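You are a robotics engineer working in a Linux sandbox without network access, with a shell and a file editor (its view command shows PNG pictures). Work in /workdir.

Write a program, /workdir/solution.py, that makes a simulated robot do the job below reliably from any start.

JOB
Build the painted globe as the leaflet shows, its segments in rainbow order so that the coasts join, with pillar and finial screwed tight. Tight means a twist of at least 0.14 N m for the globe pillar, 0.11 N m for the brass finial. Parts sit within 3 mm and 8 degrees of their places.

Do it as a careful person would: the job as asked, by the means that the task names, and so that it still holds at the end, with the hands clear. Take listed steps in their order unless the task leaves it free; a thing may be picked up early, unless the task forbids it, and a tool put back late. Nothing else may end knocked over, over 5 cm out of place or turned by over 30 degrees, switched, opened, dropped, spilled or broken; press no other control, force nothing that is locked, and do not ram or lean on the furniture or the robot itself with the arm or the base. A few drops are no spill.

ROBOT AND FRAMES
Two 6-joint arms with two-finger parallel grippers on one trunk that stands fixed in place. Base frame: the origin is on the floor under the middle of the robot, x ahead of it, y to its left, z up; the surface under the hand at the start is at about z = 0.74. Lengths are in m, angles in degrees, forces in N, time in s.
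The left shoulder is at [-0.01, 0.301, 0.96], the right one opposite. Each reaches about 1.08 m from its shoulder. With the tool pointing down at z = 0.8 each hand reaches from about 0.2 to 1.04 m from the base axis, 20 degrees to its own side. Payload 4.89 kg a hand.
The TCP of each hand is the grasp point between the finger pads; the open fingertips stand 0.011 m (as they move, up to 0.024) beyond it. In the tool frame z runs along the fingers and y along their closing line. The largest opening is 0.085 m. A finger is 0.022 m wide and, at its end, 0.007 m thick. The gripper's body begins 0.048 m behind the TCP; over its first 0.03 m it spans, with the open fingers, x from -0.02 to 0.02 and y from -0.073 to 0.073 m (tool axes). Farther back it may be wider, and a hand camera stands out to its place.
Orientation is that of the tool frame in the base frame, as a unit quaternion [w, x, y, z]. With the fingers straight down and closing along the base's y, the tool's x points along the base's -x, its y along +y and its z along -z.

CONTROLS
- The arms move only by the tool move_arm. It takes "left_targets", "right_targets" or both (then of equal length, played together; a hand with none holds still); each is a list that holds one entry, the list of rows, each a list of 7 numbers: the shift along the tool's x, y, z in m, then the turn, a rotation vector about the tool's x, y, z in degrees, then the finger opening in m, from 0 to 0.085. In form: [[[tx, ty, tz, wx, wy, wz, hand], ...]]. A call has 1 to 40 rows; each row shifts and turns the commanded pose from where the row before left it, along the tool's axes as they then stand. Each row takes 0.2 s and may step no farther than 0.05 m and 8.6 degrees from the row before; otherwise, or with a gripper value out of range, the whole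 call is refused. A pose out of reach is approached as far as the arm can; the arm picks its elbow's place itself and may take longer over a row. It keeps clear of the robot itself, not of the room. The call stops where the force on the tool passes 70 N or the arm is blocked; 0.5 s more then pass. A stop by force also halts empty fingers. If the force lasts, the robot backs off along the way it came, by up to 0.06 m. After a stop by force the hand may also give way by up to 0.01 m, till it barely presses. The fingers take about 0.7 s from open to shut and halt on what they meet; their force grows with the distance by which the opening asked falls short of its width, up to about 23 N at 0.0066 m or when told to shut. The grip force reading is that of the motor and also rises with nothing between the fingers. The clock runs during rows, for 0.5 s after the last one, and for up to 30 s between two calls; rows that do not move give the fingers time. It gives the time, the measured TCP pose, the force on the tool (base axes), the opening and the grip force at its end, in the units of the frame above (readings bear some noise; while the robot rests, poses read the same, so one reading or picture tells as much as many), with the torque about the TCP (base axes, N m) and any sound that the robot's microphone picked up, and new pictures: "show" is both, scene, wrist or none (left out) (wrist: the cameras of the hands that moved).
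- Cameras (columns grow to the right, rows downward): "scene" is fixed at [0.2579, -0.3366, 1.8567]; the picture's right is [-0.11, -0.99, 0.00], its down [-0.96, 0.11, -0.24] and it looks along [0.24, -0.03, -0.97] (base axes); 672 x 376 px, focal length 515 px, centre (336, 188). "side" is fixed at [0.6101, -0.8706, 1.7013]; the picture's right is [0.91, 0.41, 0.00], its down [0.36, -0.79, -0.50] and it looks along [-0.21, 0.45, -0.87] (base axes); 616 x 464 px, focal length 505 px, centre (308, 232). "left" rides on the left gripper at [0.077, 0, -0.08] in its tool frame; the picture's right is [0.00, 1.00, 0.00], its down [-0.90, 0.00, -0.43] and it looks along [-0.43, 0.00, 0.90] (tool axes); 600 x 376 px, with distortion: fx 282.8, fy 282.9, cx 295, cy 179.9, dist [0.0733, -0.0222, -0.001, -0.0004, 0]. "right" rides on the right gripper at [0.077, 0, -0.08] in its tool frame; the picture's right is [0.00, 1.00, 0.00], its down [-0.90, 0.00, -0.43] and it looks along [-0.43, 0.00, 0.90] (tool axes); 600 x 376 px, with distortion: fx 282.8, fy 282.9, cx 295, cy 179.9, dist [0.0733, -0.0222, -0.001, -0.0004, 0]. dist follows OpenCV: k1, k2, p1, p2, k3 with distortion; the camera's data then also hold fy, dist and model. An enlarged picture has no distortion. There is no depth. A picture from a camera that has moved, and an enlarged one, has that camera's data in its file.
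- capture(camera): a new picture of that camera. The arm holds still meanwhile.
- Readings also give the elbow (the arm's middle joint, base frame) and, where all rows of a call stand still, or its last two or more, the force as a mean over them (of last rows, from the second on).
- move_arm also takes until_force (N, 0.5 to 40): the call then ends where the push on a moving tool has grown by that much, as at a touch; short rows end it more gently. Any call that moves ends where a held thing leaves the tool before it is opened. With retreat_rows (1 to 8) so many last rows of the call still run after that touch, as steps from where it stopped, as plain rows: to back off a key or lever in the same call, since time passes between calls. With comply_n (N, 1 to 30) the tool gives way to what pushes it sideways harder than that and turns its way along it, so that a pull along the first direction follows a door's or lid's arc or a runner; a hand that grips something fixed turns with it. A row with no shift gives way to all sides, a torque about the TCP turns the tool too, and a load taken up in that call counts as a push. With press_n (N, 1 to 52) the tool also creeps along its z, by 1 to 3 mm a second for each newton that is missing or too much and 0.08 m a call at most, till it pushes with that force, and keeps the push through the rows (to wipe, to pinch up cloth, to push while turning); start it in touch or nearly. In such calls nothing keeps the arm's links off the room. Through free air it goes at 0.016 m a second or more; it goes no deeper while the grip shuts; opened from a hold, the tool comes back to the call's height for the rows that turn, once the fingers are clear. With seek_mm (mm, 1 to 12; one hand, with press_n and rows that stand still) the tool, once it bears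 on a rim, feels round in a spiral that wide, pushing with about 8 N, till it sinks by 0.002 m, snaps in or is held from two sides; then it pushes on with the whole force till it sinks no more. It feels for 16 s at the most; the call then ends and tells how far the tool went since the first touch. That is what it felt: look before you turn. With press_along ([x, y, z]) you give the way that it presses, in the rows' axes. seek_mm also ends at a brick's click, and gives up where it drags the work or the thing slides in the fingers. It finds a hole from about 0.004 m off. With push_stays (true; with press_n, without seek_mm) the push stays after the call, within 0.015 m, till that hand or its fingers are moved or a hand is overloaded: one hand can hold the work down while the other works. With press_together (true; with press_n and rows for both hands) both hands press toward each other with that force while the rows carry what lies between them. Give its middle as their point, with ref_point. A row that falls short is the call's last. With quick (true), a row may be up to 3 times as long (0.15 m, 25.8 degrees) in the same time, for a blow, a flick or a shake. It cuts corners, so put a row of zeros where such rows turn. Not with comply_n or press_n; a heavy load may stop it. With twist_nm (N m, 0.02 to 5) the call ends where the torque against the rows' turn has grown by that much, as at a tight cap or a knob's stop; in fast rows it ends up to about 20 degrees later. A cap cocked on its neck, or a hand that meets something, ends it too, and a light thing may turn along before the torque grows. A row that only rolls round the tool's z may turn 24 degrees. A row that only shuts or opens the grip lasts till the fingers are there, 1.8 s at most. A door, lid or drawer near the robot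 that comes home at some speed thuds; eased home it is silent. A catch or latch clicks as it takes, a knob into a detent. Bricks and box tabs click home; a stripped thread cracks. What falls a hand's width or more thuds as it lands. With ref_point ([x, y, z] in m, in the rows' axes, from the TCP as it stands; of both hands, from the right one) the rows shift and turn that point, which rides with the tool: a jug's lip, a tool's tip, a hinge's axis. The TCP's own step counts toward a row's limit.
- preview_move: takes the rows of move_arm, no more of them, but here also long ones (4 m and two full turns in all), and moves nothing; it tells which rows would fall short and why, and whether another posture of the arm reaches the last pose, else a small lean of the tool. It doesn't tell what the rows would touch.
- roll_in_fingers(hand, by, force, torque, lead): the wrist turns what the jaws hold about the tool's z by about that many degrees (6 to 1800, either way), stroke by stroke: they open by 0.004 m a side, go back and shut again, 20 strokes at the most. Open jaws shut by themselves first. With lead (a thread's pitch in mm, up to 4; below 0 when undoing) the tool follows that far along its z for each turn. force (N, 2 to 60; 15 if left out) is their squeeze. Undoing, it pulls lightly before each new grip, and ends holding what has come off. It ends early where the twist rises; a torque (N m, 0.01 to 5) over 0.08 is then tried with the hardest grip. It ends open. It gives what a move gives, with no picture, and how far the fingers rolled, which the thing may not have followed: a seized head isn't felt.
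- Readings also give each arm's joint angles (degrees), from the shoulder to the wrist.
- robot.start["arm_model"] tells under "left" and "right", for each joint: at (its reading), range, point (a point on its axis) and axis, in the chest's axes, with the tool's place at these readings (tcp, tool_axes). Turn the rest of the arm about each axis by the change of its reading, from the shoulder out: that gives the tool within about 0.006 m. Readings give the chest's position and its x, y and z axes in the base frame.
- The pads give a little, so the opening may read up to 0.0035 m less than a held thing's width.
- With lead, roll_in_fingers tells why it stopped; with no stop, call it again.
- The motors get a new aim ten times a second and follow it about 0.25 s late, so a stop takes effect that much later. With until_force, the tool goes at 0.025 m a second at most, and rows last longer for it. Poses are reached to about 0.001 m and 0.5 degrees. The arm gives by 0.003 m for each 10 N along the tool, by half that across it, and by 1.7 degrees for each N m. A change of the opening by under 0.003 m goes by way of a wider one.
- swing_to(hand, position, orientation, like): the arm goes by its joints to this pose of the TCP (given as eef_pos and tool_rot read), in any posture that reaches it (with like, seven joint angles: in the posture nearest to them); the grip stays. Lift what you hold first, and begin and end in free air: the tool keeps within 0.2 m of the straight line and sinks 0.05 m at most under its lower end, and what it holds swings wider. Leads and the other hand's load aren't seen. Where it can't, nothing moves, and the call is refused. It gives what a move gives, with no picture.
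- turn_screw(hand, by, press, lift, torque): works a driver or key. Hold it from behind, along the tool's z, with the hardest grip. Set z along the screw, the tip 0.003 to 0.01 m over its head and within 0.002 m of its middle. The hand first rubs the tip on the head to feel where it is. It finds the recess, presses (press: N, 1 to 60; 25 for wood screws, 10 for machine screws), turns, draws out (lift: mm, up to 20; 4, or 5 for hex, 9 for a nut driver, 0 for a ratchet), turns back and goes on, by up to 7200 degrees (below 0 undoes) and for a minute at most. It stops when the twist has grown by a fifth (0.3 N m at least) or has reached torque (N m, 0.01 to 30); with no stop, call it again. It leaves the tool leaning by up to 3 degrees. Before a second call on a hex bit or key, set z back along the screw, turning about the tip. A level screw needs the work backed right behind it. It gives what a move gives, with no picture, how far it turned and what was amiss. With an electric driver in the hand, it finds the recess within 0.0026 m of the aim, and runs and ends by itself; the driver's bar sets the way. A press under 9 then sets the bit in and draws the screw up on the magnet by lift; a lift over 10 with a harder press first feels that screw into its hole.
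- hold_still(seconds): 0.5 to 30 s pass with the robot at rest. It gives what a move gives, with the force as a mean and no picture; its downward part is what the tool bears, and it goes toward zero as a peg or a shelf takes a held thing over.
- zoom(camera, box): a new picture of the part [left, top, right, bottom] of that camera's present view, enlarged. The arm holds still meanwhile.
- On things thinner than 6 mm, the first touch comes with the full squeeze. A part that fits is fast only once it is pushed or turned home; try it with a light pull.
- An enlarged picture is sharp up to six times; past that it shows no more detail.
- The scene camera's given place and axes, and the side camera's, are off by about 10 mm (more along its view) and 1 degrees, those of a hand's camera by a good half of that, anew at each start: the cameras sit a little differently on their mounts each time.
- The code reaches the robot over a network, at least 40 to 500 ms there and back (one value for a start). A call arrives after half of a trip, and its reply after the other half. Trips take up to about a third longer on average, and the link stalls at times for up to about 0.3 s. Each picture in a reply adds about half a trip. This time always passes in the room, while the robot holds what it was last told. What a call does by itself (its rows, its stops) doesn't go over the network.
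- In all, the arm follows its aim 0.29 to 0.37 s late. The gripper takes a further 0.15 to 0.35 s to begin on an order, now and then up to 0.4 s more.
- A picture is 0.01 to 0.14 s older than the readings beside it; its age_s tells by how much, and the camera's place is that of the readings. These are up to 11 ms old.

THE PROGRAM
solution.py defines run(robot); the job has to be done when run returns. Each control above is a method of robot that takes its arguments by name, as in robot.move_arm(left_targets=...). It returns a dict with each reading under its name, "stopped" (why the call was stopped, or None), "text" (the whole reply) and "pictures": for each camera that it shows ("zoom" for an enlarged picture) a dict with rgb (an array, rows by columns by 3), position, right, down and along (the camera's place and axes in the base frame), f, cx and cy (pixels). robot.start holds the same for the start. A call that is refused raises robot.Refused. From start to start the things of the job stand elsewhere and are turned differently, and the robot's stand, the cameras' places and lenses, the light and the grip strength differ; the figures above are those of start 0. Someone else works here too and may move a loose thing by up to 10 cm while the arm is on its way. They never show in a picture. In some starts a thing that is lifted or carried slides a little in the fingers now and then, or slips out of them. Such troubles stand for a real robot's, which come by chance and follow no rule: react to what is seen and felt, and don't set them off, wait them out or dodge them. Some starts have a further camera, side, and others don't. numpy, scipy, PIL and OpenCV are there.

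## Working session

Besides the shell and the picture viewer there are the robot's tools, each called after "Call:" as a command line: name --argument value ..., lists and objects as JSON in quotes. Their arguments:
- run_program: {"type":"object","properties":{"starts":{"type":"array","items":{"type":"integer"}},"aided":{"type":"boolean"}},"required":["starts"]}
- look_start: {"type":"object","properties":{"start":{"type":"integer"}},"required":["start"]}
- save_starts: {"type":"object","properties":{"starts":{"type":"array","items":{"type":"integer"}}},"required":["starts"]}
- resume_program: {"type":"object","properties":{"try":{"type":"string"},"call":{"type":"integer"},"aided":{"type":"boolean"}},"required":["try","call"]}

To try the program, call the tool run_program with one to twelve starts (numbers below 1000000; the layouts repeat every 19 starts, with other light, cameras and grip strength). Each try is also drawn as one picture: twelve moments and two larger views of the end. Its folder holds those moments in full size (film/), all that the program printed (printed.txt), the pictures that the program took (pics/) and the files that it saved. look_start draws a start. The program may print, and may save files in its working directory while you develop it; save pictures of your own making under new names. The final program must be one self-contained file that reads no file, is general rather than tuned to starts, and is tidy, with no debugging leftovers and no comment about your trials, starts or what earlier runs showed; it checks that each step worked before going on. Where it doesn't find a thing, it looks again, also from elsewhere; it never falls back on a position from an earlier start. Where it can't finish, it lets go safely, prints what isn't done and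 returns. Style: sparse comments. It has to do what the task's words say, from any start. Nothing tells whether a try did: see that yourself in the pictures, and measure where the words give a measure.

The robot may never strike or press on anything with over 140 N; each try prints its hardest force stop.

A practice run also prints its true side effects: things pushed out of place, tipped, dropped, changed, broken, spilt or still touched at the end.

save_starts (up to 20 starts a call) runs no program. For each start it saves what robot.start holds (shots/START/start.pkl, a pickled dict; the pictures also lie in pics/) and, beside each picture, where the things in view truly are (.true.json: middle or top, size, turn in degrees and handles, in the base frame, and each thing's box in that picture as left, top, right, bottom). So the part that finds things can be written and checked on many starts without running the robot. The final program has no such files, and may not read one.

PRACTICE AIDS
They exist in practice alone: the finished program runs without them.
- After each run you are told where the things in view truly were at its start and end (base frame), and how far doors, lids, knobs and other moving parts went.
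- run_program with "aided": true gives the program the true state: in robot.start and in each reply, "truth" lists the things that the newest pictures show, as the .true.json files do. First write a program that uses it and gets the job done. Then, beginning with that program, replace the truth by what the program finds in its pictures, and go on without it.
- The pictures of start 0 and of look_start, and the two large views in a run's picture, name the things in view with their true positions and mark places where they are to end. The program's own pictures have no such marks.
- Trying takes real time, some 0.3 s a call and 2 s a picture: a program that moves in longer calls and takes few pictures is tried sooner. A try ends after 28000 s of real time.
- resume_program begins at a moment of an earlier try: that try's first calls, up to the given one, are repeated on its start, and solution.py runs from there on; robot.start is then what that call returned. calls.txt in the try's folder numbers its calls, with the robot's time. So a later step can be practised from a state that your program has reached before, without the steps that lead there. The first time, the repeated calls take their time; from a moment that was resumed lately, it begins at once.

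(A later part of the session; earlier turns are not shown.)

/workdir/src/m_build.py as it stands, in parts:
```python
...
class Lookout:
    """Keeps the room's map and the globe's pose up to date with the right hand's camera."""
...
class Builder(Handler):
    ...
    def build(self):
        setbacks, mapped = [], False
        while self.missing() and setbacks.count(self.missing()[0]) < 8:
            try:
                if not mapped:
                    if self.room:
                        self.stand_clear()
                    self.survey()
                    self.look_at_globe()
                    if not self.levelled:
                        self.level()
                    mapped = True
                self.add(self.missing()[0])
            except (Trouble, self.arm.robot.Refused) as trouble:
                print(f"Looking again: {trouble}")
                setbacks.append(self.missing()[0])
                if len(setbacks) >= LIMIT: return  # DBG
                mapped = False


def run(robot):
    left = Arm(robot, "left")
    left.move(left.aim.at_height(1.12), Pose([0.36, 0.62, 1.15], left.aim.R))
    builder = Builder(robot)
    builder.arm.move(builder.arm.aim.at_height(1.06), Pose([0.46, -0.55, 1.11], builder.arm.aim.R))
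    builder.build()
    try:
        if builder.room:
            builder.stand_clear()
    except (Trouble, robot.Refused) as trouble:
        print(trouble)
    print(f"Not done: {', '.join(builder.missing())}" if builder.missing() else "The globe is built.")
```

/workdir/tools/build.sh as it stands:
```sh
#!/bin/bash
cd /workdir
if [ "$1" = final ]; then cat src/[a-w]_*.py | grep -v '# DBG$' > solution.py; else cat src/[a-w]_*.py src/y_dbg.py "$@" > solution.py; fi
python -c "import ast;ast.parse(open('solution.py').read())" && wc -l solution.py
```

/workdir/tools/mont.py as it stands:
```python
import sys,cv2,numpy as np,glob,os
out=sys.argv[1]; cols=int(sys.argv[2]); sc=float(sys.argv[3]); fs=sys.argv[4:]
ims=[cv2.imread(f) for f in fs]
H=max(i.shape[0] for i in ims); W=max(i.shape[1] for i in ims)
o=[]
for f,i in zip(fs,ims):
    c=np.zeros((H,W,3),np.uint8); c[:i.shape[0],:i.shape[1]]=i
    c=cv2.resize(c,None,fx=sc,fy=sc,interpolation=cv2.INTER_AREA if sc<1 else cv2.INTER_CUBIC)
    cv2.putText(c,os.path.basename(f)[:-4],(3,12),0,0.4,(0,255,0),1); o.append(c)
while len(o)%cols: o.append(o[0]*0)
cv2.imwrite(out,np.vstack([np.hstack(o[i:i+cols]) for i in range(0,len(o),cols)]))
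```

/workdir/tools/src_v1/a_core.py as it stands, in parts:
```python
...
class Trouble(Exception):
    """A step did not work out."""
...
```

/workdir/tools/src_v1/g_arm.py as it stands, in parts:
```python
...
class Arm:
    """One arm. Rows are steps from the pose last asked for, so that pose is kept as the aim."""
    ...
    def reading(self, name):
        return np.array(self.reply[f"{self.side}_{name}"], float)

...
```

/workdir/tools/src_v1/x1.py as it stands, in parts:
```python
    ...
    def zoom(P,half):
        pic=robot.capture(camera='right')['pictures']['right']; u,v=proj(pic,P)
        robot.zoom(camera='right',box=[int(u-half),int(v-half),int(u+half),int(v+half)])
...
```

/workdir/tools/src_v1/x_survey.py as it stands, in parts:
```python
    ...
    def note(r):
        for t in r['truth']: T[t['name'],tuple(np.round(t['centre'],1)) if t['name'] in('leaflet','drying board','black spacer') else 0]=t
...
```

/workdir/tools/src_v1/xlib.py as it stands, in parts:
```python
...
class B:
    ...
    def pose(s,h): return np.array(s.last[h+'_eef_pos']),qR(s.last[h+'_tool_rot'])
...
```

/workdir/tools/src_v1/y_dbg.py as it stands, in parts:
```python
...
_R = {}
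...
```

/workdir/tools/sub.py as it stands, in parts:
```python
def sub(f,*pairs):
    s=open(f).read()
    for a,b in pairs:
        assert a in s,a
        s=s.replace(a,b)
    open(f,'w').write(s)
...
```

Call:
run_program --starts '[112,113,114,115,116,117,118,119,120,121,122,123]'

```text
start 112: the program ran to its end; ended at 1236 s after 725 calls; force stops 0; side effects: none; picture: runs/031_start112/film.png
truly, at the start (base frame, m): weighted globe foot middle [0.497, -0.4, 0.757], turned -90.0 degrees; south cap middle [0.408, -0.263, 0.793], turned -2.0 degrees; red globe segment middle [0.44, -0.058, 0.79], turned -92.0 degrees; orange globe segment middle [0.634, -0.565, 0.77], turned 85.0 degrees; yellow globe segment middle [0.434, -0.763, 0.79], turned 1.0 degrees; green globe segment middle [0.577, -0.163, 0.799], turned 47.0 degrees; teal globe segment middle [0.597, -0.78, 0.79], turned 77.0 degrees; blue globe segment middle [0.379, -0.366, 0.79], turned -8.0 degrees; purple globe segment middle [0.731, -0.131, 0.79], turned -54.0 degrees; pink globe segment middle [0.424, -0.66, 0.799], turned 115.0 degrees; north cap middle [0.406, -0.53, 0.761], turned -90.0 degrees; globe pillar middle [0.609, -0.33, 0.84], turned 66.0 degrees; brass finial middle [0.531, -0.254, 0.754], turned 73.0 degrees; black spacer middle [0.427, 0.03, 0.744], turned -180.0 degrees; green tree wheel middle [0.512, 0.05, 0.748], turned -163.0 degrees; drying board middle [0.497, -0.15, 0.749], turned -90.0 degrees
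truly, at the end (base frame, m): weighted globe foot middle [0.496, -0.402, 0.757], turned -91.0 degrees; south cap middle [0.496, -0.402, 0.855], turned -10.0 degrees; red globe segment middle [0.464, -0.425, 0.874], turned -145.0 degrees; orange globe segment middle [0.489, -0.442, 0.874], turned -100.0 degrees; yellow globe segment middle [0.519, -0.435, 0.874], turned -55.0 degrees; green globe segment middle [0.535, -0.409, 0.874], turned -10.0 degrees; teal globe segment middle [0.529, -0.38, 0.874], turned 35.0 degrees; blue globe segment middle [0.503, -0.363, 0.874], turned 80.0 degrees; purple globe segment middle [0.473, -0.37, 0.874], turned 125.0 degrees; pink globe segment middle [0.457, -0.396, 0.874], turned 170.0 degrees; north cap middle [0.496, -0.402, 0.931], turned -97.0 degrees; globe pillar middle [0.496, -0.402, 0.862], turned 71.0 degrees; brass finial middle [0.496, -0.402, 0.966], turned 68.0 degrees; drying board middle [0.483, -0.648, 0.749], turned -90.0 degrees; leaflet middle [0.773, -0.411, 0.873], turned -89.0 degrees
The pillar holds a twist of 0.18 N m.
The finial holds a twist of 0.19 N m.
The globe is built.

start 113: the program ran to its end; ended at 1792 s after 933 calls; force stops 0; side effects: none; picture: runs/031_start113/film.png
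truly, at the start (base frame, m): weighted globe foot middle [0.556, -0.196, 0.757], turned -113.0 degrees; south cap middle [0.357, -0.141, 0.793], turned 91.0 degrees; red globe segment middle [0.398, -0.021, 0.799], turned 114.0 degrees; orange globe segment middle [0.629, -0.343, 0.79], turned -6.0 degrees; yellow globe segment middle [0.381, -0.473, 0.799], turned -84.0 degrees; green globe segment middle [0.522, 0.111, 0.79], turned -97.0 degrees; teal globe segment middle [0.537, -0.411, 0.79], turned 83.0 degrees; blue globe segment middle [0.585, -0.021, 0.799], turned 161.0 degrees; purple globe segment middle [0.628, 0.105, 0.79], turned 62.0 degrees; pink globe segment middle [0.662, -0.605, 0.79], turned 70.0 degrees; north cap middle [0.417, -0.355, 0.761], turned -93.0 degrees; globe pillar middle [0.433, -0.244, 0.84], turned -83.0 degrees; brass finial middle [0.744, -0.541, 0.754], turned 7.0 degrees; drying board middle [0.497, 0.0, 0.749], turned -90.0 degrees; drying board middle [0.497, -0.5, 0.749], turned -90.0 degrees; black spacer middle [0.427, 0.18, 0.744], turned -180.0 degrees
truly, at the end (base frame, m): weighted globe foot middle [0.617, -0.227, 0.757], turned -179.0 degrees; south cap middle [0.618, -0.227, 0.855], turned 80.0 degrees; red globe segment middle [0.585, -0.251, 0.874], turned -145.0 degrees; orange globe segment middle [0.611, -0.266, 0.874], turned -101.0 degrees; yellow globe segment middle [0.641, -0.26, 0.874], turned -54.0 degrees; green globe segment middle [0.657, -0.234, 0.874], turned -9.0 degrees; teal globe segment middle [0.651, -0.204, 0.874], turned 36.0 degrees; blue globe segment middle [0.625, -0.188, 0.874], turned 81.0 degrees; purple globe segment middle [0.595, -0.195, 0.874], turned 126.0 degrees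; pink globe segment middle [0.578, -0.221, 0.874], turned 170.0 degrees; north cap middle [0.618, -0.227, 0.931], turned -97.0 degrees; globe pillar middle [0.617, -0.227, 0.862], turned -138.0 degrees; brass finial middle [0.617, -0.227, 0.967], turned 8.0 degrees; drying board middle [0.497, 0.0, 0.749], turned -90.0 degrees; leaflet middle [0.806, -0.286, 0.873], turned -84.0 degrees; yellow road wheel middle [0.607, 0.23, 0.748], turned -129.0 degrees
Looking again: the foot's stud is not where it was seen
The pillar holds a twist of 0.21 N m.
The finial holds a twist of 0.17 N m.
The globe is built.

start 114: the program crashed; ended at 481 s after 238 calls; force stops 0; side effects: globe segment0 is still touched; picture: runs/031_start114/film.png
truly, at the start (base frame, m): weighted globe foot middle [0.543, -0.27, 0.757], turned 86.0 degrees; south cap middle [0.389, -0.166, 0.793], turned 9.0 degrees; red globe segment middle [0.797, -0.015, 0.771], turned 22.0 degrees; orange globe segment middle [0.685, -0.66, 0.79], turned 39.0 degrees; yellow globe segment middle [0.375, -0.305, 0.79], turned 90.0 degrees; green globe segment middle [0.66, 0.062, 0.755], turned -146.0 degrees; teal globe segment middle [0.43, -0.652, 0.79], turned 77.0 degrees; blue globe segment middle [0.419, -0.059, 0.799], turned 177.0 degrees; purple globe segment middle [0.335, 0.033, 0.79], turned -58.0 degrees; pink globe segment middle [0.536, -0.666, 0.79], turned -74.0 degrees; north cap middle [0.403, -0.436, 0.761], turned -87.0 degrees; globe pillar middle [0.473, 0.039, 0.84], turned -34.0 degrees; brass finial middle [0.573, -0.143, 0.754], turned -143.0 degrees; drying board middle [0.497, -0.55, 0.749], turned -90.0 degrees; drying board middle [0.497,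 -0.05, 0.749], turned -90.0 degrees; green tree wheel middle [0.512, 0.15, 0.748], turned -163.0 degrees
truly, at the end (base frame, m): weighted globe foot middle [0.554, -0.268, 0.757], turned 34.0 degrees; south cap middle [0.554, -0.268, 0.855], turned -3.0 degrees; red globe segment middle [0.673, -0.443, 0.792], turned -156.0 degrees; orange globe segment middle [0.685, -0.66, 0.79], turned 39.0 degrees; yellow globe segment middle [0.375, -0.305, 0.79], turned 90.0 degrees; green globe segment middle [0.66, 0.062, 0.755], turned -146.0 degrees; teal globe segment middle [0.43, -0.652, 0.79], turned 77.0 degrees; blue globe segment middle [0.419, -0.059, 0.799], turned 177.0 degrees; purple globe segment middle [0.335, 0.033, 0.79], turned -58.0 degrees; pink globe segment middle [0.536, -0.666, 0.79], turned -74.0 degrees; north cap middle [0.403, -0.436, 0.761], turned -87.0 degrees; globe pillar middle [0.554, -0.268, 0.862], turned -75.0 degrees; brass finial middle [0.573, -0.143, 0.754], turned -143.0 degrees; drying board middle [0.497, -0.55, 0.749], turned -90.0 degrees; leaflet middle [0.808, -0.304, 0.873], turned -78.0 degrees; drying board middle [0.497, -0.05, 0.749], turned -90.0 degrees
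The pillar holds a twist of 0.21 N m.
solution.py:275: RuntimeWarning: invalid value encountered in sqrt
  normals = share * unit(sight) + np.sqrt(1 - share ** 2) * (np.cos(a) * u + np.sin(a) * np.cross(unit(sight), u))
solution.py:171: RuntimeWarning: invalid value encountered in cast
  cell = np.rint(within).astype(int)
Traceback (most recent call last):
  File "solution.py", line 1812, in run
    builder.build()
    ~~~~~~~~~~~~~^^
  File "solution.py", line 1800, in build
    self.add(self.missing()[0])
    ~~~~~~~~^^^^^^^^^^^^^^^^^^^
  File "solution.py", line 1753, in add
    self.fetch(name)
    ~~~~~~~~~~^^^^^^
  File "solution.py", line 1540, in fetch
    if not (self.shift_part(name) or self.unblock(name) or self.drag(name)):
            ~~~~~~~~~~~~~~~^^^^^^
  File "solution.py", line 1498, in shift_part
    self.put_down(place, grasp.opening - 2 * SHAPES[name].handle[0])
    ~~~~~~~~~~~~~^^^^^^^^^^^^^^^^^^^^^^^^^^^^^^^^^^^^^^^^^^^^^^^^^^^
  File "solution.py", line 1482, in put_down
    self.look_in_hand()
    ~~~~~~~~~~~~~~~~~^^
  File "solution.py", line 1448, in look_in_hand
    fit = fit_edges(shape, guess, [view], slack, pads)
  File "solution.py", line 520, in fit_edges
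    found = [edges for view in views if (edges := find_edges(view, shape, pose, others, 2.5 * width))]
                                                  ~~~~~~~~~~^^^^^^^^^^^^^^^^^^^^^^^^^^^^^^^^^^^^^^^^
  File "solution.py", line 487, in find_edges
    local, across = shape.outline(pose.local(eye))
                    ~~~~~~~~~~~~~^^^^^^^^^^^^^^^^^
  File "solution.py", line 277, in outline
    on_body = self.distance(limb) < 0.01 * MM
              ~~~~~~~~~~~~~^^^^^^
  File "solution.py", line 267, in distance
    return np.minimum(body, self.knob.distance(points))
                            ~~~~~~~~~~~~~~~~~~^^^^^^^^
  File "solution.py", line 172, in distance
    return self.field[cell[..., 0], cell[..., 1]] + np.linalg.norm(at - within, axis=-1) * self.CELL
           ~~~~~~~~~~^^^^^^^^^^^^^^^^^^^^^^^^^^^^
IndexError: index -9223372036854775808 is out of bounds for axis 0 with size 46

start 115: the program ran to its end; ended at 1339 s after 753 calls; force stops 0; side effects: none; picture: runs/031_start115/film.png
truly, at the start (base frame, m): weighted globe foot middle [0.499, -0.237, 0.757], turned 4.0 degrees; south cap middle [0.354, -0.183, 0.793], turned -170.0 degrees; red globe segment middle [0.626, -0.142, 0.79], turned -20.0 degrees; orange globe segment middle [0.629, -0.278, 0.79], turned 163.0 degrees; yellow globe segment middle [0.481, -0.604, 0.79], turned -26.0 degrees; green globe segment middle [0.494, 0.081, 0.79], turned 120.0 degrees; teal globe segment middle [0.505, -0.491, 0.799], turned -119.0 degrees; blue globe segment middle [0.508, -0.111, 0.79], turned 131.0 degrees; purple globe segment middle [0.684, 0.056, 0.77], turned 156.0 degrees; pink globe segment middle [0.617, -0.618, 0.79], turned -165.0 degrees; north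 cap middle [0.397, -0.37, 0.761], turned -90.0 degrees; globe pillar middle [0.519, -0.392, 0.84], turned 158.0 degrees; brass finial middle [0.587, -0.375, 0.754], turned 147.0 degrees; drying board middle [0.498, -0.492, 0.749], turned -89.0 degrees; drying board middle [0.475, -0.029, 0.749], turned -91.0 degrees; leaflet middle [0.827, -0.234, 0.873], turned -83.0 degrees
truly, at the end (base frame, m): weighted globe foot middle [0.499, -0.237, 0.757], turned 3.0 degrees; south cap middle [0.499, -0.238, 0.855], turned -171.0 degrees; red globe segment middle [0.476, -0.27, 0.874], turned -127.0 degrees; orange globe segment middle [0.505, -0.277, 0.874], turned -81.0 degrees; yellow globe segment middle [0.531, -0.261, 0.874], turned -36.0 degrees; green globe segment middle [0.539, -0.232, 0.874], turned 9.0 degrees; teal globe segment middle [0.523, -0.206, 0.874], turned 53.0 degrees; blue globe segment middle [0.493, -0.199, 0.874], turned 98.0 degrees; purple globe segment middle [0.467, -0.214, 0.874], turned 144.0 degrees; pink globe segment middle [0.46, -0.244, 0.874], turned -171.0 degrees; north cap middle [0.499, -0.238, 0.931], turned -87.0 degrees; globe pillar middle [0.499, -0.237, 0.862], turned 162.0 degrees; brass finial middle [0.499, -0.237, 0.967], turned 151.0 degrees; leaflet middle [0.827, -0.234, 0.873], turned -83.0 degrees; drying board middle [0.498, -0.492, 0.749], turned -89.0 degrees; red hill wheel middle [0.497, 0.48, 0.748], turned -146.0 degrees
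The pillar holds a twist of 0.24 N m.
The finial holds a twist of 0.15 N m.
The globe is built.

start 116: the program ran to its end; ended at 1262 s after 788 calls; force stops 0; side effects: none; picture: runs/031_start116/film.png
truly, at the start (base frame, m): weighted globe foot middle [0.497, -0.25, 0.757], turned -90.0 degrees; south cap middle [0.406, -0.116, 0.793], turned -93.0 degrees; red globe segment middle [0.557, 0.108, 0.79], turned -17.0 degrees; orange globe segment middle [0.558, -0.526, 0.799], turned -96.0 degrees; yellow globe segment middle [0.491, -0.649, 0.79], turned 56.0 degrees; green globe segment middle [0.421, 0.113, 0.79], turned -120.0 degrees; teal globe segment middle [0.603, -0.212, 0.79], turned -1.0 degrees; blue globe segment middle [0.558, -0.122, 0.79], turned -71.0 degrees; purple globe segment middle [0.793, -0.02, 0.79], turned 101.0 degrees; pink globe segment middle [0.647, -0.581, 0.79], turned 60.0 degrees; north cap middle [0.407, -0.381, 0.761], turned -90.0 degrees; globe pillar middle [0.51, -0.394, 0.84], turned -25.0 degrees; brass finial middle [0.404, -0.27, 0.754], turned -6.0 degrees; drying board middle [0.497, -0.5, 0.749], turned -90.0 degrees; drying board middle [0.497, 0.0, 0.749], turned -90.0 degrees; green tree wheel middle [0.512, 0.2, 0.748], turned -163.0 degrees
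truly, at the end (base frame, m): weighted globe foot middle [0.516, -0.303, 0.757], turned -98.0 degrees; south cap middle [0.516, -0.303, 0.855], turned -95.0 degrees; red globe segment middle [0.485, -0.329, 0.874], turned -141.0 degrees; orange globe segment middle [0.512, -0.342, 0.874], turned -95.0 degrees; yellow globe segment middle [0.541, -0.334, 0.874], turned -50.0 degrees; green globe segment middle [0.555, -0.307, 0.874], turned -4.0 degrees; teal globe segment middle [0.546, -0.277, 0.874], turned 40.0 degrees; blue globe segment middle [0.52, -0.264, 0.874], turned 85.0 degrees; purple globe segment middle [0.49, -0.273, 0.874], turned 131.0 degrees; pink globe segment middle [0.476, -0.299, 0.874], turned 175.0 degrees; north cap middle [0.516, -0.303, 0.931], turned -91.0 degrees; globe pillar middle [0.516, -0.303, 0.862], turned -25.0 degrees; brass finial middle [0.516, -0.303, 0.967], turned -3.0 degrees; drying board middle [0.497, -0.5, 0.749], turned -90.0 degrees; leaflet middle [0.772, -0.291, 0.873], turned -89.0 degrees
Looking again: the foot's stud is not where it was seen
The pillar holds a twist of 0.23 N m.
The finial holds a twist of 0.16 N m.
The globe is built.

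start 117: the program ran to its end; ended at 1554 s after 832 calls; force stops 0; side effects: none; picture: runs/031_start117/film.png
truly, at the start (base frame, m): weighted globe foot middle [0.589, -0.358, 0.757], turned 93.0 degrees; south cap middle [0.555, -0.198, 0.793], turned -97.0 degrees; red globe segment middle [0.434, -0.247, 0.79], turned 24.0 degrees; orange globe segment middle [0.648, -0.526, 0.799], turned 144.0 degrees; yellow globe segment middle [0.456, -0.657, 0.771], turned -73.0 degrees; green globe segment middle [0.444, -0.153, 0.79], turned -78.0 degrees; teal globe segment middle [0.537, -0.666, 0.79], turned 155.0 degrees; blue globe segment middle [0.411, 0.071, 0.79], turned 90.0 degrees; purple globe segment middle [0.686, -0.075, 0.799], turned 85.0 degrees; pink globe segment middle [0.54, -0.53, 0.799], turned -93.0 degrees; north cap middle [0.422, -0.421, 0.761], turned -90.0 degrees; globe pillar middle [0.559, 0.074, 0.84], turned 172.0 degrees; brass finial middle [0.724, -0.275, 0.754], turned -124.0 degrees; drying board middle [0.547, -0.05, 0.749], turned -90.0 degrees; green tree wheel middle [0.562, 0.15, 0.748], turned -163.0 degrees; black spacer middle [0.477, 0.13, 0.744], turned -180.0 degrees
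truly, at the end (base frame, m): weighted globe foot middle [0.585, -0.357, 0.757], turned 78.0 degrees; south cap middle [0.586, -0.357, 0.855], turned -97.0 degrees; red globe segment middle [0.554, -0.381, 0.874], turned -143.0 degrees; orange globe segment middle [0.58, -0.396, 0.874], turned -98.0 degrees; yellow globe segment middle [0.609, -0.389, 0.874], turned -53.0 degrees; green globe segment middle [0.625, -0.362, 0.874], turned -8.0 degrees; teal globe segment middle [0.617, -0.333, 0.874], turned 37.0 degrees; blue globe segment middle [0.591, -0.318, 0.874], turned 82.0 degrees; purple globe segment middle [0.561, -0.326, 0.874], turned 127.0 degrees; pink globe segment middle [0.546, -0.352, 0.874], turned 172.0 degrees; north cap middle [0.585, -0.357, 0.931], turned -95.0 degrees; globe pillar middle [0.585, -0.357, 0.862], turned 167.0 degrees; brass finial middle [0.585, -0.357, 0.967], turned -109.0 degrees; drying board middle [0.559, -0.547, 0.749], turned -89.0 degrees; leaflet middle [0.878, -0.265, 0.873], turned -89.0 degrees
The pillar holds a twist of 0.18 N m.
Looking again: yellow has been moved
The finial holds a twist of 0.16 N m.
The globe is built.

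start 118: the program ran to its end; ended at 1426 s after 797 calls; force stops 0; side effects: none; picture: runs/031_start118/film.png
truly, at the start (base frame, m): weighted globe foot middle [0.497, -0.25, 0.757], turned -90.0 degrees; south cap middle [0.383, -0.114, 0.793], turned 94.0 degrees; red globe segment middle [0.5, 0.116, 0.77], turned -128.0 degrees; orange globe segment middle [0.579, -0.469, 0.799], turned -88.0 degrees; yellow globe segment middle [0.304, -0.588, 0.79], turned -59.0 degrees; green globe segment middle [0.608, -0.325, 0.79], turned 101.0 degrees; teal globe segment middle [0.638, -0.596, 0.79], turned -107.0 degrees; blue globe segment middle [0.388, 0.102, 0.79], turned 174.0 degrees; purple globe segment middle [0.726, 0.041, 0.79], turned -150.0 degrees; pink globe segment middle [0.486, -0.593, 0.79], turned -58.0 degrees; north cap middle [0.397, -0.37, 0.761], turned -90.0 degrees; globe pillar middle [0.391, -0.219, 0.84], turned -152.0 degrees; brass finial middle [0.399, -0.589, 0.754], turned -85.0 degrees; drying board middle [0.492, -0.489, 0.749], turned -91.0 degrees; drying board middle [0.497, 0.0, 0.749], turned -90.0 degrees; green tree wheel middle [0.512, 0.2, 0.748], turned -163.0 degrees
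truly, at the end (base frame, m): weighted globe foot middle [0.493, -0.257, 0.757], turned -109.0 degrees; south cap middle [0.493, -0.257, 0.855], turned 90.0 degrees; red globe segment middle [0.465, -0.285, 0.874], turned -135.0 degrees; orange globe segment middle [0.493, -0.297, 0.874], turned -90.0 degrees; yellow globe segment middle [0.521, -0.285, 0.874], turned -44.0 degrees; green globe segment middle [0.533, -0.258, 0.874], turned 0.0 degrees; teal globe segment middle [0.521, -0.229, 0.874], turned 45.0 degrees; blue globe segment middle [0.493, -0.218, 0.874], turned 90.0 degrees; purple globe segment middle [0.465, -0.229, 0.874], turned 135.0 degrees; pink globe segment middle [0.453, -0.257, 0.874], turned 180.0 degrees; north cap middle [0.493, -0.257, 0.931], turned -83.0 degrees; globe pillar middle [0.493, -0.257, 0.862], turned -162.0 degrees; brass finial middle [0.493, -0.257, 0.967], turned -85.0 degrees; drying board middle [0.492, -0.489, 0.749], turned -91.0 degrees; red hill wheel middle [0.497, 0.48, 0.748], turned -146.0 degrees
The pillar holds a twist of 0.21 N m.
Looking again: north slipped out of the fingers
The finial holds a twist of 0.17 N m.
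The globe is built.

start 119: the program ran to its end; ended at 1447 s after 731 calls; force stops 0; side effects: none; picture: runs/031_start119/film.png
truly, at the start (base frame, m): weighted globe foot middle [0.497, -0.35, 0.757], turned -90.0 degrees; south cap middle [0.37, -0.23, 0.793], turned -89.0 degrees; red globe segment middle [0.409, 0.014, 0.77], turned -19.0 degrees; orange globe segment middle [0.637, -0.421, 0.79], turned 97.0 degrees; yellow globe segment middle [0.369, -0.671, 0.79], turned -37.0 degrees; green globe segment middle [0.546, -0.204, 0.79], turned 42.0 degrees; teal globe segment middle [0.603, -0.532, 0.771], turned 61.0 degrees; blue globe segment middle [0.438, -0.119, 0.799], turned -169.0 degrees; purple globe segment middle [0.636, 0.04, 0.77], turned -179.0 degrees; pink globe segment middle [0.468, -0.612, 0.799], turned 86.0 degrees; north cap middle [0.408, -0.477, 0.761], turned -94.0 degrees; globe pillar middle [0.383, -0.33, 0.84], turned -125.0 degrees; brass finial middle [0.656, -0.271, 0.754], turned -38.0 degrees; drying board middle [0.509, -0.618, 0.749], turned -94.0 degrees; green tree wheel middle [0.512, 0.1, 0.748], turned -163.0 degrees; drying board middle [0.476, -0.093, 0.749], turned -87.0 degrees
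truly, at the end (base frame, m): weighted globe foot middle [0.497, -0.353, 0.757], turned -93.0 degrees; south cap middle [0.497, -0.353, 0.855], turned -91.0 degrees; red globe segment middle [0.468, -0.381, 0.874], turned -136.0 degrees; orange globe segment middle [0.496, -0.393, 0.874], turned -91.0 degrees; yellow globe segment middle [0.525, -0.382, 0.874], turned -46.0 degrees; green globe segment middle [0.537, -0.354, 0.874], turned -1.0 degrees; teal globe segment middle [0.526, -0.326, 0.874], turned 44.0 degrees; blue globe segment middle [0.498, -0.314, 0.874], turned 89.0 degrees; purple globe segment middle [0.47, -0.325, 0.874], turned 134.0 degrees; pink globe segment middle [0.457, -0.353, 0.874], turned 179.0 degrees; north cap middle [0.497, -0.353, 0.931], turned -94.0 degrees; globe pillar middle [0.497, -0.353, 0.862], turned -119.0 degrees; brass finial middle [0.497, -0.353, 0.967], turned -30.0 degrees
The pillar holds a twist of 0.20 N m.
The finial holds a twist of 0.16 N m.
The globe is built.

start 120: the program ran to its end; ended at 1244 s after 749 calls; force stops 0; side effects: none; picture: runs/031_start120/film.png
truly, at the start (base frame, m): weighted globe foot middle [0.533, -0.295, 0.757], turned -88.0 degrees; south cap middle [0.468, -0.152, 0.793], turned -3.0 degrees; red globe segment middle [0.587, -0.144, 0.79], turned -117.0 degrees; orange globe segment middle [0.712, -0.269, 0.79], turned -180.0 degrees; yellow globe segment middle [0.466, -0.566, 0.799], turned 20.0 degrees; green globe segment middle [0.495, 0.022, 0.79], turned 31.0 degrees; teal globe segment middle [0.716, -0.364, 0.79], turned 94.0 degrees; blue globe segment middle [0.462, 0.088, 0.771], turned -133.0 degrees; purple globe segment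 middle [0.813, -0.03, 0.79], turned -46.0 degrees; pink globe segment middle [0.469, -0.652, 0.79], turned 83.0 degrees; north cap middle [0.434, -0.433, 0.761], turned -88.0 degrees; globe pillar middle [0.411, -0.267, 0.84], turned 103.0 degrees; brass finial middle [0.733, -0.454, 0.754], turned -81.0 degrees; drying board middle [0.543, -0.037, 0.749], turned -92.0 degrees; drying board middle [0.547, -0.55, 0.749], turned -90.0 degrees; black spacer middle [0.491, 0.131, 0.744], turned -145.0 degrees
truly, at the end (base frame, m): weighted globe foot middle [0.533, -0.297, 0.757], turned -88.0 degrees; south cap middle [0.533, -0.297, 0.855], turned -3.0 degrees; red globe segment middle [0.504, -0.324, 0.874], turned -138.0 degrees; orange globe segment middle [0.531, -0.337, 0.874], turned -93.0 degrees; yellow globe segment middle [0.559, -0.327, 0.874], turned -48.0 degrees; green globe segment middle [0.573, -0.3, 0.874], turned -3.0 degrees; teal globe segment middle [0.563, -0.271, 0.874], turned 42.0 degrees; blue globe segment middle [0.536, -0.258, 0.874], turned 87.0 degrees; purple globe segment middle [0.507, -0.268, 0.874], turned 132.0 degrees; pink globe segment middle [0.494, -0.295, 0.874], turned 177.0 degrees; north cap middle [0.533, -0.297, 0.931], turned -87.0 degrees; globe pillar middle [0.533, -0.297, 0.862], turned 111.0 degrees; brass finial middle [0.533, -0.297, 0.967], turned -78.0 degrees; leaflet middle [0.885, -0.309, 0.873], turned -85.0 degrees; drying board middle [0.547, -0.55, 0.749], turned -90.0 degrees
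The pillar holds a twist of 0.23 N m.
The finial holds a twist of 0.15 N m.
The globe is built.

start 121: the program ran to its end; ended at 1393 s after 763 calls; force stops 0; side effects: none; picture: runs/031_start121/film.png
truly, at the start (base frame, m): weighted globe foot middle [0.559, -0.247, 0.757], turned 144.0 degrees; south cap middle [0.399, -0.134, 0.793], turned -85.0 degrees; red globe segment middle [0.51, 0.094, 0.79], turned 142.0 degrees; orange globe segment middle [0.673, -0.419, 0.79], turned -38.0 degrees; yellow globe segment middle [0.343, -0.533, 0.799], turned -169.0 degrees; green globe segment middle [0.519, -0.022, 0.799], turned -91.0 degrees; teal globe segment middle [0.76, -0.441, 0.79], turned -87.0 degrees; blue globe segment middle [0.348, 0.068, 0.79], turned -46.0 degrees; purple globe segment middle [0.554, -0.133, 0.755], turned 33.0 degrees; pink globe segment middle [0.4, -0.626, 0.79], turned -116.0 degrees; north cap middle [0.396, -0.359, 0.761], turned -89.0 degrees; globe pillar middle [0.603, 0.103, 0.84], turned 18.0 degrees; brass finial middle [0.39, -0.225, 0.754], turned 22.0 degrees; drying board middle [0.497, -0.5, 0.749], turned -90.0 degrees; drying board middle [0.478, -0.018, 0.749], turned -91.0 degrees; leaflet middle [0.806, -0.143, 0.873], turned -95.0 degrees
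truly, at the end (base frame, m): weighted globe foot middle [0.558, -0.249, 0.757], turned 141.0 degrees; south cap middle [0.558, -0.249, 0.855], turned -89.0 degrees; red globe segment middle [0.53, -0.278, 0.874], turned -134.0 degrees; orange globe segment middle [0.558, -0.289, 0.874], turned -89.0 degrees; yellow globe segment middle [0.586, -0.277, 0.874], turned -44.0 degrees; green globe segment middle [0.597, -0.249, 0.874], turned 1.0 degrees; teal globe segment middle [0.586, -0.221, 0.874], turned 46.0 degrees; blue globe segment middle [0.558, -0.21, 0.874], turned 91.0 degrees; purple globe segment middle [0.529, -0.222, 0.874], turned 135.0 degrees; pink globe segment middle [0.518, -0.25, 0.874], turned -179.0 degrees; north cap middle [0.558, -0.249, 0.931], turned -81.0 degrees; globe pillar middle [0.558, -0.249, 0.862], turned 27.0 degrees; brass finial middle [0.558, -0.249, 0.967], turned 21.0 degrees; drying board middle [0.497, -0.5, 0.749], turned -90.0 degrees; leaflet middle [0.806, -0.143, 0.873], turned -95.0 degrees
The pillar holds a twist of 0.18 N m.
The finial holds a twist of 0.15 N m.
The globe is built.

start 122: the program ran to its end; ended at 1385 s after 860 calls; force stops 0; side effects: none; picture: runs/031_start122/film.png
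truly, at the start (base frame, m): weighted globe foot middle [0.497, -0.35, 0.757], turned -90.0 degrees; south cap middle [0.397, -0.23, 0.793], turned -90.0 degrees; red globe segment middle [0.493, -0.014, 0.79], turned -144.0 degrees; orange globe segment middle [0.588, -0.486, 0.77], turned -67.0 degrees; yellow globe segment middle [0.659, -0.397, 0.771], turned 144.0 degrees; green globe segment middle [0.362, -0.353, 0.79], turned -56.0 degrees; teal globe segment middle [0.494, -0.683, 0.79], turned 134.0 degrees; blue globe segment middle [0.464, -0.126, 0.799], turned 111.0 degrees; purple globe segment middle [0.707, -0.079, 0.79], turned -63.0 degrees; pink globe segment middle [0.385, -0.714, 0.79], turned 83.0 degrees; north cap middle [0.394, -0.489, 0.761], turned -89.0 degrees; globe pillar middle [0.604, -0.279, 0.84], turned -77.0 degrees; brass finial middle [0.53, -0.219, 0.754], turned 42.0 degrees; drying board middle [0.497, -0.1, 0.749], turned -90.0 degrees; black spacer middle [0.427, 0.08, 0.744], turned -180.0 degrees; green tree wheel middle [0.512, 0.1, 0.748], turned -163.0 degrees
truly, at the end (base frame, m): weighted globe foot middle [0.497, -0.351, 0.757], turned -91.0 degrees; south cap middle [0.498, -0.351, 0.855], turned -94.0 degrees; red globe segment middle [0.468, -0.377, 0.874], turned -139.0 degrees; orange globe segment middle [0.495, -0.39, 0.874], turned -94.0 degrees; yellow globe segment middle [0.524, -0.38, 0.874], turned -48.0 degrees; green globe segment middle [0.537, -0.353, 0.874], turned -3.0 degrees; teal globe segment middle [0.527, -0.325, 0.874], turned 41.0 degrees; blue globe segment middle [0.5, -0.311, 0.874], turned 86.0 degrees; purple globe segment middle [0.472, -0.321, 0.874], turned 131.0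 degrees; pink globe segment middle [0.458, -0.348, 0.874], turned 176.0 degrees; north cap middle [0.498, -0.351, 0.931], turned -91.0 degrees; globe pillar middle [0.497, -0.351, 0.862], turned -72.0 degrees; brass finial middle [0.497, -0.351, 0.966], turned 89.0 degrees; leaflet middle [0.812, -0.36, 0.873], turned -91.0 degrees; drying board middle [0.497, -0.6, 0.749], turned -90.0 degrees
The pillar holds a twist of 0.23 N m.
Looking again: yellow slipped out of the fingers
The finial holds a twist of 0.18 N m.
The globe is built.

start 123: the program ran to its end; ended at 1782 s after 868 calls; force stops 0; side effects: none; picture: runs/031_start123/film.png
truly, at the start (base frame, m): weighted globe foot middle [0.578, -0.286, 0.757], turned -112.0 degrees; south cap middle [0.396, -0.213, 0.793], turned -8.0 degrees; red globe segment middle [0.572, 0.114, 0.755], turned 159.0 degrees; orange globe segment middle [0.633, -0.462, 0.799], turned 61.0 degrees; yellow globe segment middle [0.556, -0.604, 0.79], turned 86.0 degrees; green globe segment middle [0.354, 0.121, 0.79], turned 166.0 degrees; teal globe segment middle [0.373, -0.648, 0.79], turned 100.0 degrees; blue globe segment middle [0.411, -0.101, 0.79], turned 173.0 degrees; purple globe segment middle [0.53, -0.096, 0.77], turned -23.0 degrees; pink globe segment middle [0.466, -0.606, 0.79], turned 73.0 degrees; north cap middle [0.411, -0.35, 0.761], turned -87.0 degrees; globe pillar middle [0.63, -0.117, 0.84], turned 160.0 degrees; brass finial middle [0.498, -0.12, 0.754], turned 72.0 degrees; drying board middle [0.497, 0.0, 0.749], turned -90.0 degrees; drying board middle [0.511, -0.49, 0.749], turned -92.0 degrees; black spacer middle [0.427, 0.18, 0.744], turned 180.0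 degrees
truly, at the end (base frame, m): weighted globe foot middle [0.573, -0.289, 0.757], turned -124.0 degrees; south cap middle [0.573, -0.289, 0.855], turned -11.0 degrees; red globe segment middle [0.54, -0.311, 0.874], turned -146.0 degrees; orange globe segment middle [0.565, -0.328, 0.874], turned -101.0 degrees; yellow globe segment middle [0.595, -0.322, 0.874], turned -57.0 degrees; green globe segment middle [0.612, -0.297, 0.874], turned -11.0 degrees; teal globe segment middle [0.606, -0.267, 0.874], turned 34.0 degrees; blue globe segment middle [0.581, -0.25, 0.874], turned 78.0 degrees; purple globe segment middle [0.551, -0.256, 0.874], turned 124.0 degrees; pink globe segment middle [0.534, -0.281, 0.874], turned 169.0 degrees; north cap middle [0.573, -0.289, 0.931], turned -80.0 degrees; globe pillar middle [0.573, -0.289, 0.862], turned 152.0 degrees; brass finial middle [0.573, -0.289, 0.966], turned 74.0 degrees; drying board middle [0.497, 0.0, 0.749], turned -90.0 degrees; red hill wheel middle [0.497, 0.48, 0.748], turned -146.0 degrees
The pillar holds a twist of 0.22 N m.
Looking again: red has been moved
The finial holds a twist of 0.15 N m.
The globe is built.
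```

```bash
cd /workdir; tail -14 runs/031_start114/calls.txt | paste - - - -; python tools/mont.py o.png 3 0.8 $(ls runs/031_start114/pics/*_zoom.png | sort -t/ -k4 -n | tail -5); grep -n "np.sqrt\|arccos\|arcsin\|\*\* 0\.\| / np\." solution.py | cut -c1-150; grep -n -A3 "^def unit\|^class Trouble" solution.py
```

```text
225 444.6 s preview_move	226 448.0 s move_arm	227 448.4 s zoom	228 451.1 s preview_move
229 451.6 s preview_move	230 460.1 s move_arm	231 460.5 s zoom	232 463.6 s move_arm
233 465.1 s move_arm	234 466.9 s move_arm	235 467.3 s preview_move	236 476.3 s move_arm
237 480.0 s move_arm	238 480.4 s zoom		
24:    return v / np.maximum(np.linalg.norm(v, axis=-1, keepdims=True), 1e-12)
96:        return np.degrees(np.arccos(np.clip(self.R[2, 2], -1, 1)))
182:            a = np.arctan2(eye[1], eye[0]) + side * np.arccos(cosine[ok])
189:    return [(r, centre + side * np.sqrt(70 ** 2 - r * r), paint) for r in np.linspace(*radii, 9)[:-1]]
241:        r = np.sqrt(self.SPHERE ** 2 - (z - self.EQUATOR) ** 2)
272:        share = self.SPHERE / np.linalg.norm(sight)
275:        normals = share * unit(sight) + np.sqrt(1 - share ** 2) * (np.cos(a) * u + np.sin(a) * np.cross(unit(sight), u))
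324:    return -0.035 + np.sqrt(0.059 ** 2 - (opening / 2 - 0.0057) ** 2)
379:        self.tone = np.sqrt(cv2.GaussianBlur(self.rgb.astype(np.float32), (0, 0), 0.8) + 8)
411:        return self.centre + self.f * q[..., :2] / np.maximum(q[..., 2:], 0.005)
447:        miss = (base * normal).sum(1) / np.sqrt(size) / (np.hypot(s / focal[i], t / focal[j]) + 1e-9)
495:    count = int(np.clip(reach / np.median(pixel), 3, 45)) + 2
502:    slope = np.sqrt(grey ** 2 + 3 * ((change - grey[..., None]) ** 2).sum(axis=2))
710:        return ((match.sum(1) / (weight.sum(1) + 12)) ** 0.7
711:                * (match[:, telling].sum(1) / (weight[:, telling].sum(1) + 2)) ** 0.3)
825:            at = LENS_CENTRE + FOCAL * q[:, :2] / np.maximum(q[:, 2:], 0.02)
836:        swing = heading(wrist) - np.degrees(np.arcsin(self.SIDESTEP / np.hypot(*wrist[:2])))
845:        rise = np.arctan2(bend[2], bend[0]) + np.arccos(
848:        turns = np.array([swing, np.degrees(np.arctan2(-link[2], link[0])), np.degrees(np.arcsin(z[1])), roll])
17:class Trouble(Exception):
18-    """A step did not work out."""
19-
20-
--
23:def unit(v):
24-    return v / np.maximum(np.linalg.norm(v, axis=-1, keepdims=True), 1e-12)
25-
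26-
```

View /workdir/o.png

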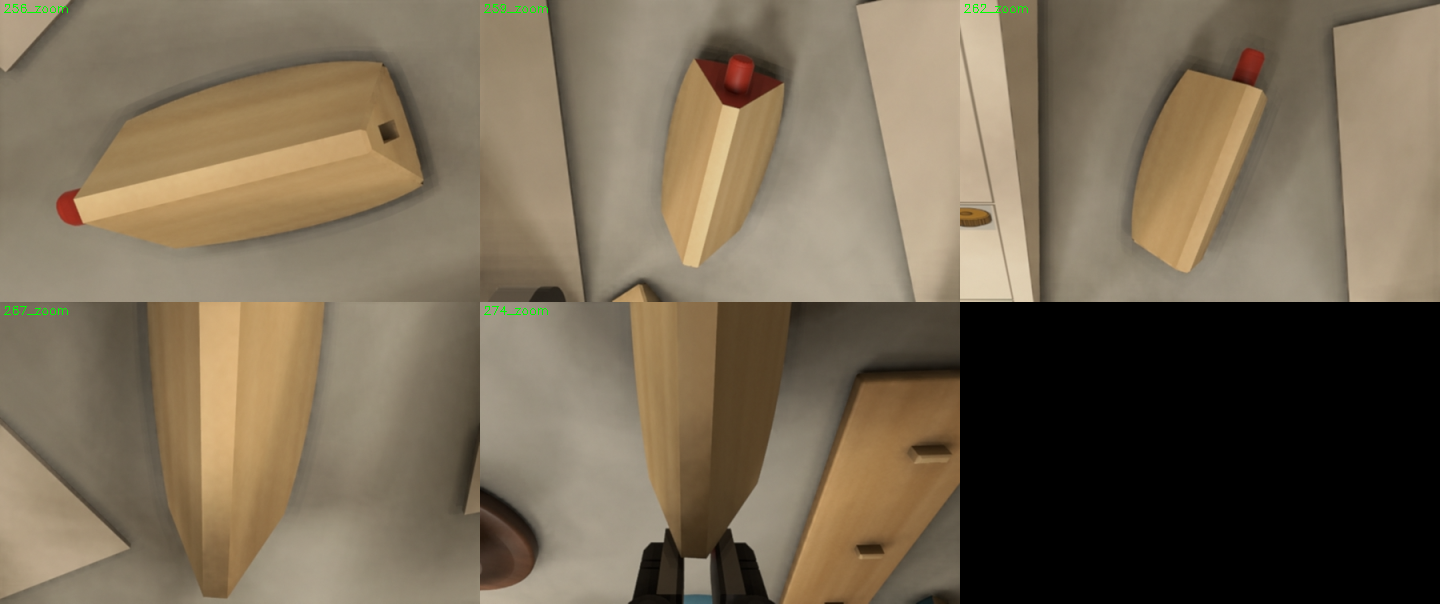

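```bash
cd /workdir; cat > tools/e.py <<'E'
exec(open('tools/sub.py').read())
sub('src/b_shapes.py',('share = self.SPHERE / np.linalg.norm(sight)','share = min(self.SPHERE / np.linalg.norm(sight), 1)'))
sub('src/m_build.py',('except (Trouble, self.arm.robot.Refused) as trouble:','except (*SETBACKS, self.arm.robot.Refused) as trouble:'),
 ('except (Trouble, robot.Refused) as trouble:','except (*SETBACKS, robot.Refused) as trouble:'))
sub('src/a_core.py',('''    """A step did not work out."""

''','''    """A step did not work out."""


# A fit or a plan that breaks down on an odd picture counts as a failed step too.
SETBACKS = (Trouble, ArithmeticError, LookupError, ValueError)

'''))
E
python tools/e.py; cat > /tmp/r.py <<'E'
LIMIT=1
_level,_move=Lookout.level,Arm.move
def level(s):
    def move(a,*way,**k):
        for p in way[1::2]+way[-1:]:
            r=_move(a,p,**k); o=a.robot.zoom(camera='right',box=[0,0,600,376]); t=_R['T'].get('foot')
            note('PROBE tcp',(a.pose.p*1000).round(),'force',a.reading('contact_force'),'foot',t and t['centre'])
        return r
    Arm.move=move
    _level(s); raise Trouble('probe done')
Lookout.level=level
E
bash tools/build.sh /tmp/r.py
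```

```text
1902 solution.py
```

Call:
run_program --starts '[113,116]' --aided true

```text
start 113: the program ran to its end; ended at 158 s after 78 calls; force stops 0; side effects: none; picture: runs/032_start113/film.png
truly, at the start (base frame, m): weighted globe foot middle [0.556, -0.196, 0.757], turned -113.0 degrees; south cap middle [0.357, -0.141, 0.793], turned 91.0 degrees; red globe segment middle [0.398, -0.021, 0.799], turned 114.0 degrees; orange globe segment middle [0.629, -0.343, 0.79], turned -6.0 degrees; yellow globe segment middle [0.381, -0.473, 0.799], turned -84.0 degrees; green globe segment middle [0.522, 0.111, 0.79], turned -97.0 degrees; teal globe segment middle [0.537, -0.411, 0.79], turned 83.0 degrees; blue globe segment middle [0.585, -0.021, 0.799], turned 161.0 degrees; purple globe segment middle [0.628, 0.105, 0.79], turned 62.0 degrees; pink globe segment middle [0.662, -0.605, 0.79], turned 70.0 degrees; north cap middle [0.417, -0.355, 0.761], turned -93.0 degrees; globe pillar middle [0.433, -0.244, 0.84], turned -83.0 degrees; brass finial middle [0.744, -0.541, 0.754], turned 7.0 degrees; drying board middle [0.497, 0.0, 0.749], turned -90.0 degrees; drying board middle [0.497, -0.5, 0.749], turned -90.0 degrees; black spacer middle [0.427, 0.18, 0.744], turned -180.0 degrees
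truly, at the end (base frame, m): weighted globe foot middle [0.556, -0.196, 0.757], turned -113.0 degrees; south cap middle [0.357, -0.141, 0.793], turned 91.0 degrees; red globe segment middle [0.398, -0.021, 0.799], turned 114.0 degrees; orange globe segment middle [0.629, -0.343, 0.79], turned -6.0 degrees; yellow globe segment middle [0.381, -0.473, 0.799], turned -84.0 degrees; green globe segment middle [0.522, 0.111, 0.79], turned -97.0 degrees; teal globe segment middle [0.537, -0.411, 0.79], turned 83.0 degrees; blue globe segment middle [0.585, -0.021, 0.799], turned 161.0 degrees; purple globe segment middle [0.628, 0.105, 0.79], turned 62.0 degrees; pink globe segment middle [0.662, -0.605, 0.79], turned 70.0 degrees; north cap middle [0.417, -0.355, 0.761], turned -93.0 degrees; globe pillar middle [0.433, -0.244, 0.84], turned -83.0 degrees; brass finial middle [0.744, -0.541, 0.754], turned 7.0 degrees; leaflet middle [0.806, -0.286, 0.873], turned -84.0 degrees; drying board middle [0.497, 0.0, 0.749], turned -90.0 degrees
Looking again: probe done
Not done: pillar, south, red, orange, yellow, green, teal, blue, purple, pink, north, finial

start 116: the program ran to its end; ended at 131 s after 74 calls; force stops 0; side effects: none; picture: runs/032_start116/film.png
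truly, at the start (base frame, m): weighted globe foot middle [0.497, -0.25, 0.757], turned -90.0 degrees; south cap middle [0.406, -0.116, 0.793], turned -93.0 degrees; red globe segment middle [0.557, 0.108, 0.79], turned -17.0 degrees; orange globe segment middle [0.558, -0.526, 0.799], turned -96.0 degrees; yellow globe segment middle [0.491, -0.649, 0.79], turned 56.0 degrees; green globe segment middle [0.421, 0.113, 0.79], turned -120.0 degrees; teal globe segment middle [0.603, -0.212, 0.79], turned -1.0 degrees; blue globe segment middle [0.558, -0.122, 0.79], turned -71.0 degrees; purple globe segment middle [0.793, -0.02, 0.79], turned 101.0 degrees; pink globe segment middle [0.647, -0.581, 0.79], turned 60.0 degrees; north cap middle [0.407, -0.381, 0.761], turned -90.0 degrees; globe pillar middle [0.51, -0.394, 0.84], turned -25.0 degrees; brass finial middle [0.404, -0.27, 0.754], turned -6.0 degrees; drying board middle [0.497, -0.5, 0.749], turned -90.0 degrees; drying board middle [0.497, 0.0, 0.749], turned -90.0 degrees; green tree wheel middle [0.512, 0.2, 0.748], turned -163.0 degrees
truly, at the end (base frame, m): weighted globe foot middle [0.497, -0.25, 0.757], turned -90.0 degrees; south cap middle [0.406, -0.116, 0.793], turned -93.0 degrees; red globe segment middle [0.557, 0.108, 0.79], turned -17.0 degrees; orange globe segment middle [0.558, -0.526, 0.799], turned -96.0 degrees; yellow globe segment middle [0.491, -0.649, 0.79], turned 56.0 degrees; green globe segment middle [0.421, 0.113, 0.79], turned -120.0 degrees; teal globe segment middle [0.603, -0.212, 0.79], turned -1.0 degrees; blue globe segment middle [0.558, -0.122, 0.79], turned -71.0 degrees; purple globe segment middle [0.793, -0.02, 0.79], turned 101.0 degrees; pink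 globe segment middle [0.647, -0.581, 0.79], turned 60.0 degrees; north cap middle [0.407, -0.381, 0.761], turned -90.0 degrees; globe pillar middle [0.51, -0.394, 0.84], turned -25.0 degrees; brass finial middle [0.404, -0.27, 0.754], turned -6.0 degrees; leaflet middle [0.772, -0.291, 0.873], turned -89.0 degrees; drying board middle [0.497, -0.5, 0.749], turned -90.0 degrees; drying board middle [0.497, 0.0, 0.749], turned -90.0 degrees
Looking again: probe done
Not done: pillar, south, red, orange, yellow, green, teal, blue, purple, pink, north, finial
```

```bash
cd /workdir; grep -h "PROBE\|Looking" runs/032_*/log.txt | cut -c1-130
```

```text
[61 136s] PROBE tcp [ 493.   22. 1038.] force [ 0.5 -0.3 -0.4] foot [0.556, -0.196, 0.757]
[63 138s] PROBE tcp [ 510.  -26. 1004.] force [ 0.1  0.4 -0.6] foot [0.556, -0.196, 0.757]
[65 140s] PROBE tcp [523. -74. 971.] force [-0.2 -1.3 -0.1] foot [0.556, -0.196, 0.757]
[67 142s] PROBE tcp [ 536. -123.  939.] force [0.6 0.2 0.2] foot [0.556, -0.196, 0.757]
[69 144s] PROBE tcp [ 550. -172.  908.] force [-0.1  0.4  0.5] foot [0.556, -0.196, 0.757]
[71 146s] PROBE tcp [ 560. -197.  805.] force [-0.5  0.3  0.1] foot [0.556, -0.196, 0.757]
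[73 147s] PROBE tcp [ 558. -197.  805.] force [0.5 0.1 0. ] foot [0.556, -0.196, 0.757]
[76 154s] PROBE tcp [ 556. -197.  897.] force [0.  0.2 0.8] foot [0.556, -0.196, 0.757]
Looking again: probe done
[78 157s] PROBE tcp [ 557. -198. 1098.] force [-0.2  0.2  0.1] foot [0.556, -0.196, 0.757]
[61 117s] PROBE tcp [ 393. -200. 1030.] force [1.2 0.5 0.4] foot [0.497, -0.25, 0.757]
[63 118s] PROBE tcp [ 427. -217.  984.] force [-1.   1.4 -0.6] foot [0.497, -0.25, 0.757]
[65 120s] PROBE tcp [ 462. -234.  939.] force [-0.5  0.4  0.4] foot [0.497, -0.25, 0.757]
[67 121s] PROBE tcp [ 496. -251.  892.] force [ 0.3 -0.7  0.2] foot [0.497, -0.25, 0.757]
[69 122s] PROBE tcp [ 497. -252.  805.] force [-0.2 -0.2 -0.1] foot [0.497, -0.25, 0.757]
[72 128s] PROBE tcp [ 498. -252.  896.] force [0.8 0.5 0.6] foot [0.497, -0.25, 0.757]
Looking again: probe done
[74 131s] PROBE tcp [ 497. -252. 1100.] force [0.3 0.  0.2] foot [0.497, -0.25, 0.757]
```

```bash
cd /workdir; bash tools/build.sh final; cp solution.py tools/final_v3.txt; diff tools/final_v2.txt solution.py; awk 'length>120' solution.py | wc -l; sed -n 1,30p solution.py
```

```text
1822 solution.py
20a21,24
> # A fit or a plan that breaks down on an odd picture counts as a failed step too.
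> SETBACKS = (Trouble, ArithmeticError, LookupError, ValueError)
> 
> 
272c276
<         share = self.SPHERE / np.linalg.norm(sight)
---
>         share = min(self.SPHERE / np.linalg.norm(sight), 1)
1801c1805
<             except (Trouble, self.arm.robot.Refused) as trouble:
---
>             except (*SETBACKS, self.arm.robot.Refused) as trouble:
1816c1820
<     except (Trouble, robot.Refused) as trouble:
---
>     except (*SETBACKS, robot.Refused) as trouble:
0
"""Builds the painted globe: pillar, south cap, eight segments, north cap, finial."""
import copy
import functools
import itertools

import cv2
import numpy as np
from scipy import ndimage
from scipy.optimize import least_squares
from scipy.spatial.transform import Rotation

MM = 0.001
UP = np.array([0.0, 0.0, 1.0])
RAINBOW = ("red", "orange", "yellow", "green", "teal", "blue", "purple", "pink")


class Trouble(Exception):
    """A step did not work out."""


# A fit or a plan that breaks down on an odd picture counts as a failed step too.
SETBACKS = (Trouble, ArithmeticError, LookupError, ValueError)


# ---------------------------------------------------------------- poses

def unit(v):
    return v / np.maximum(np.linalg.norm(v, axis=-1, keepdims=True), 1e-12)
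```

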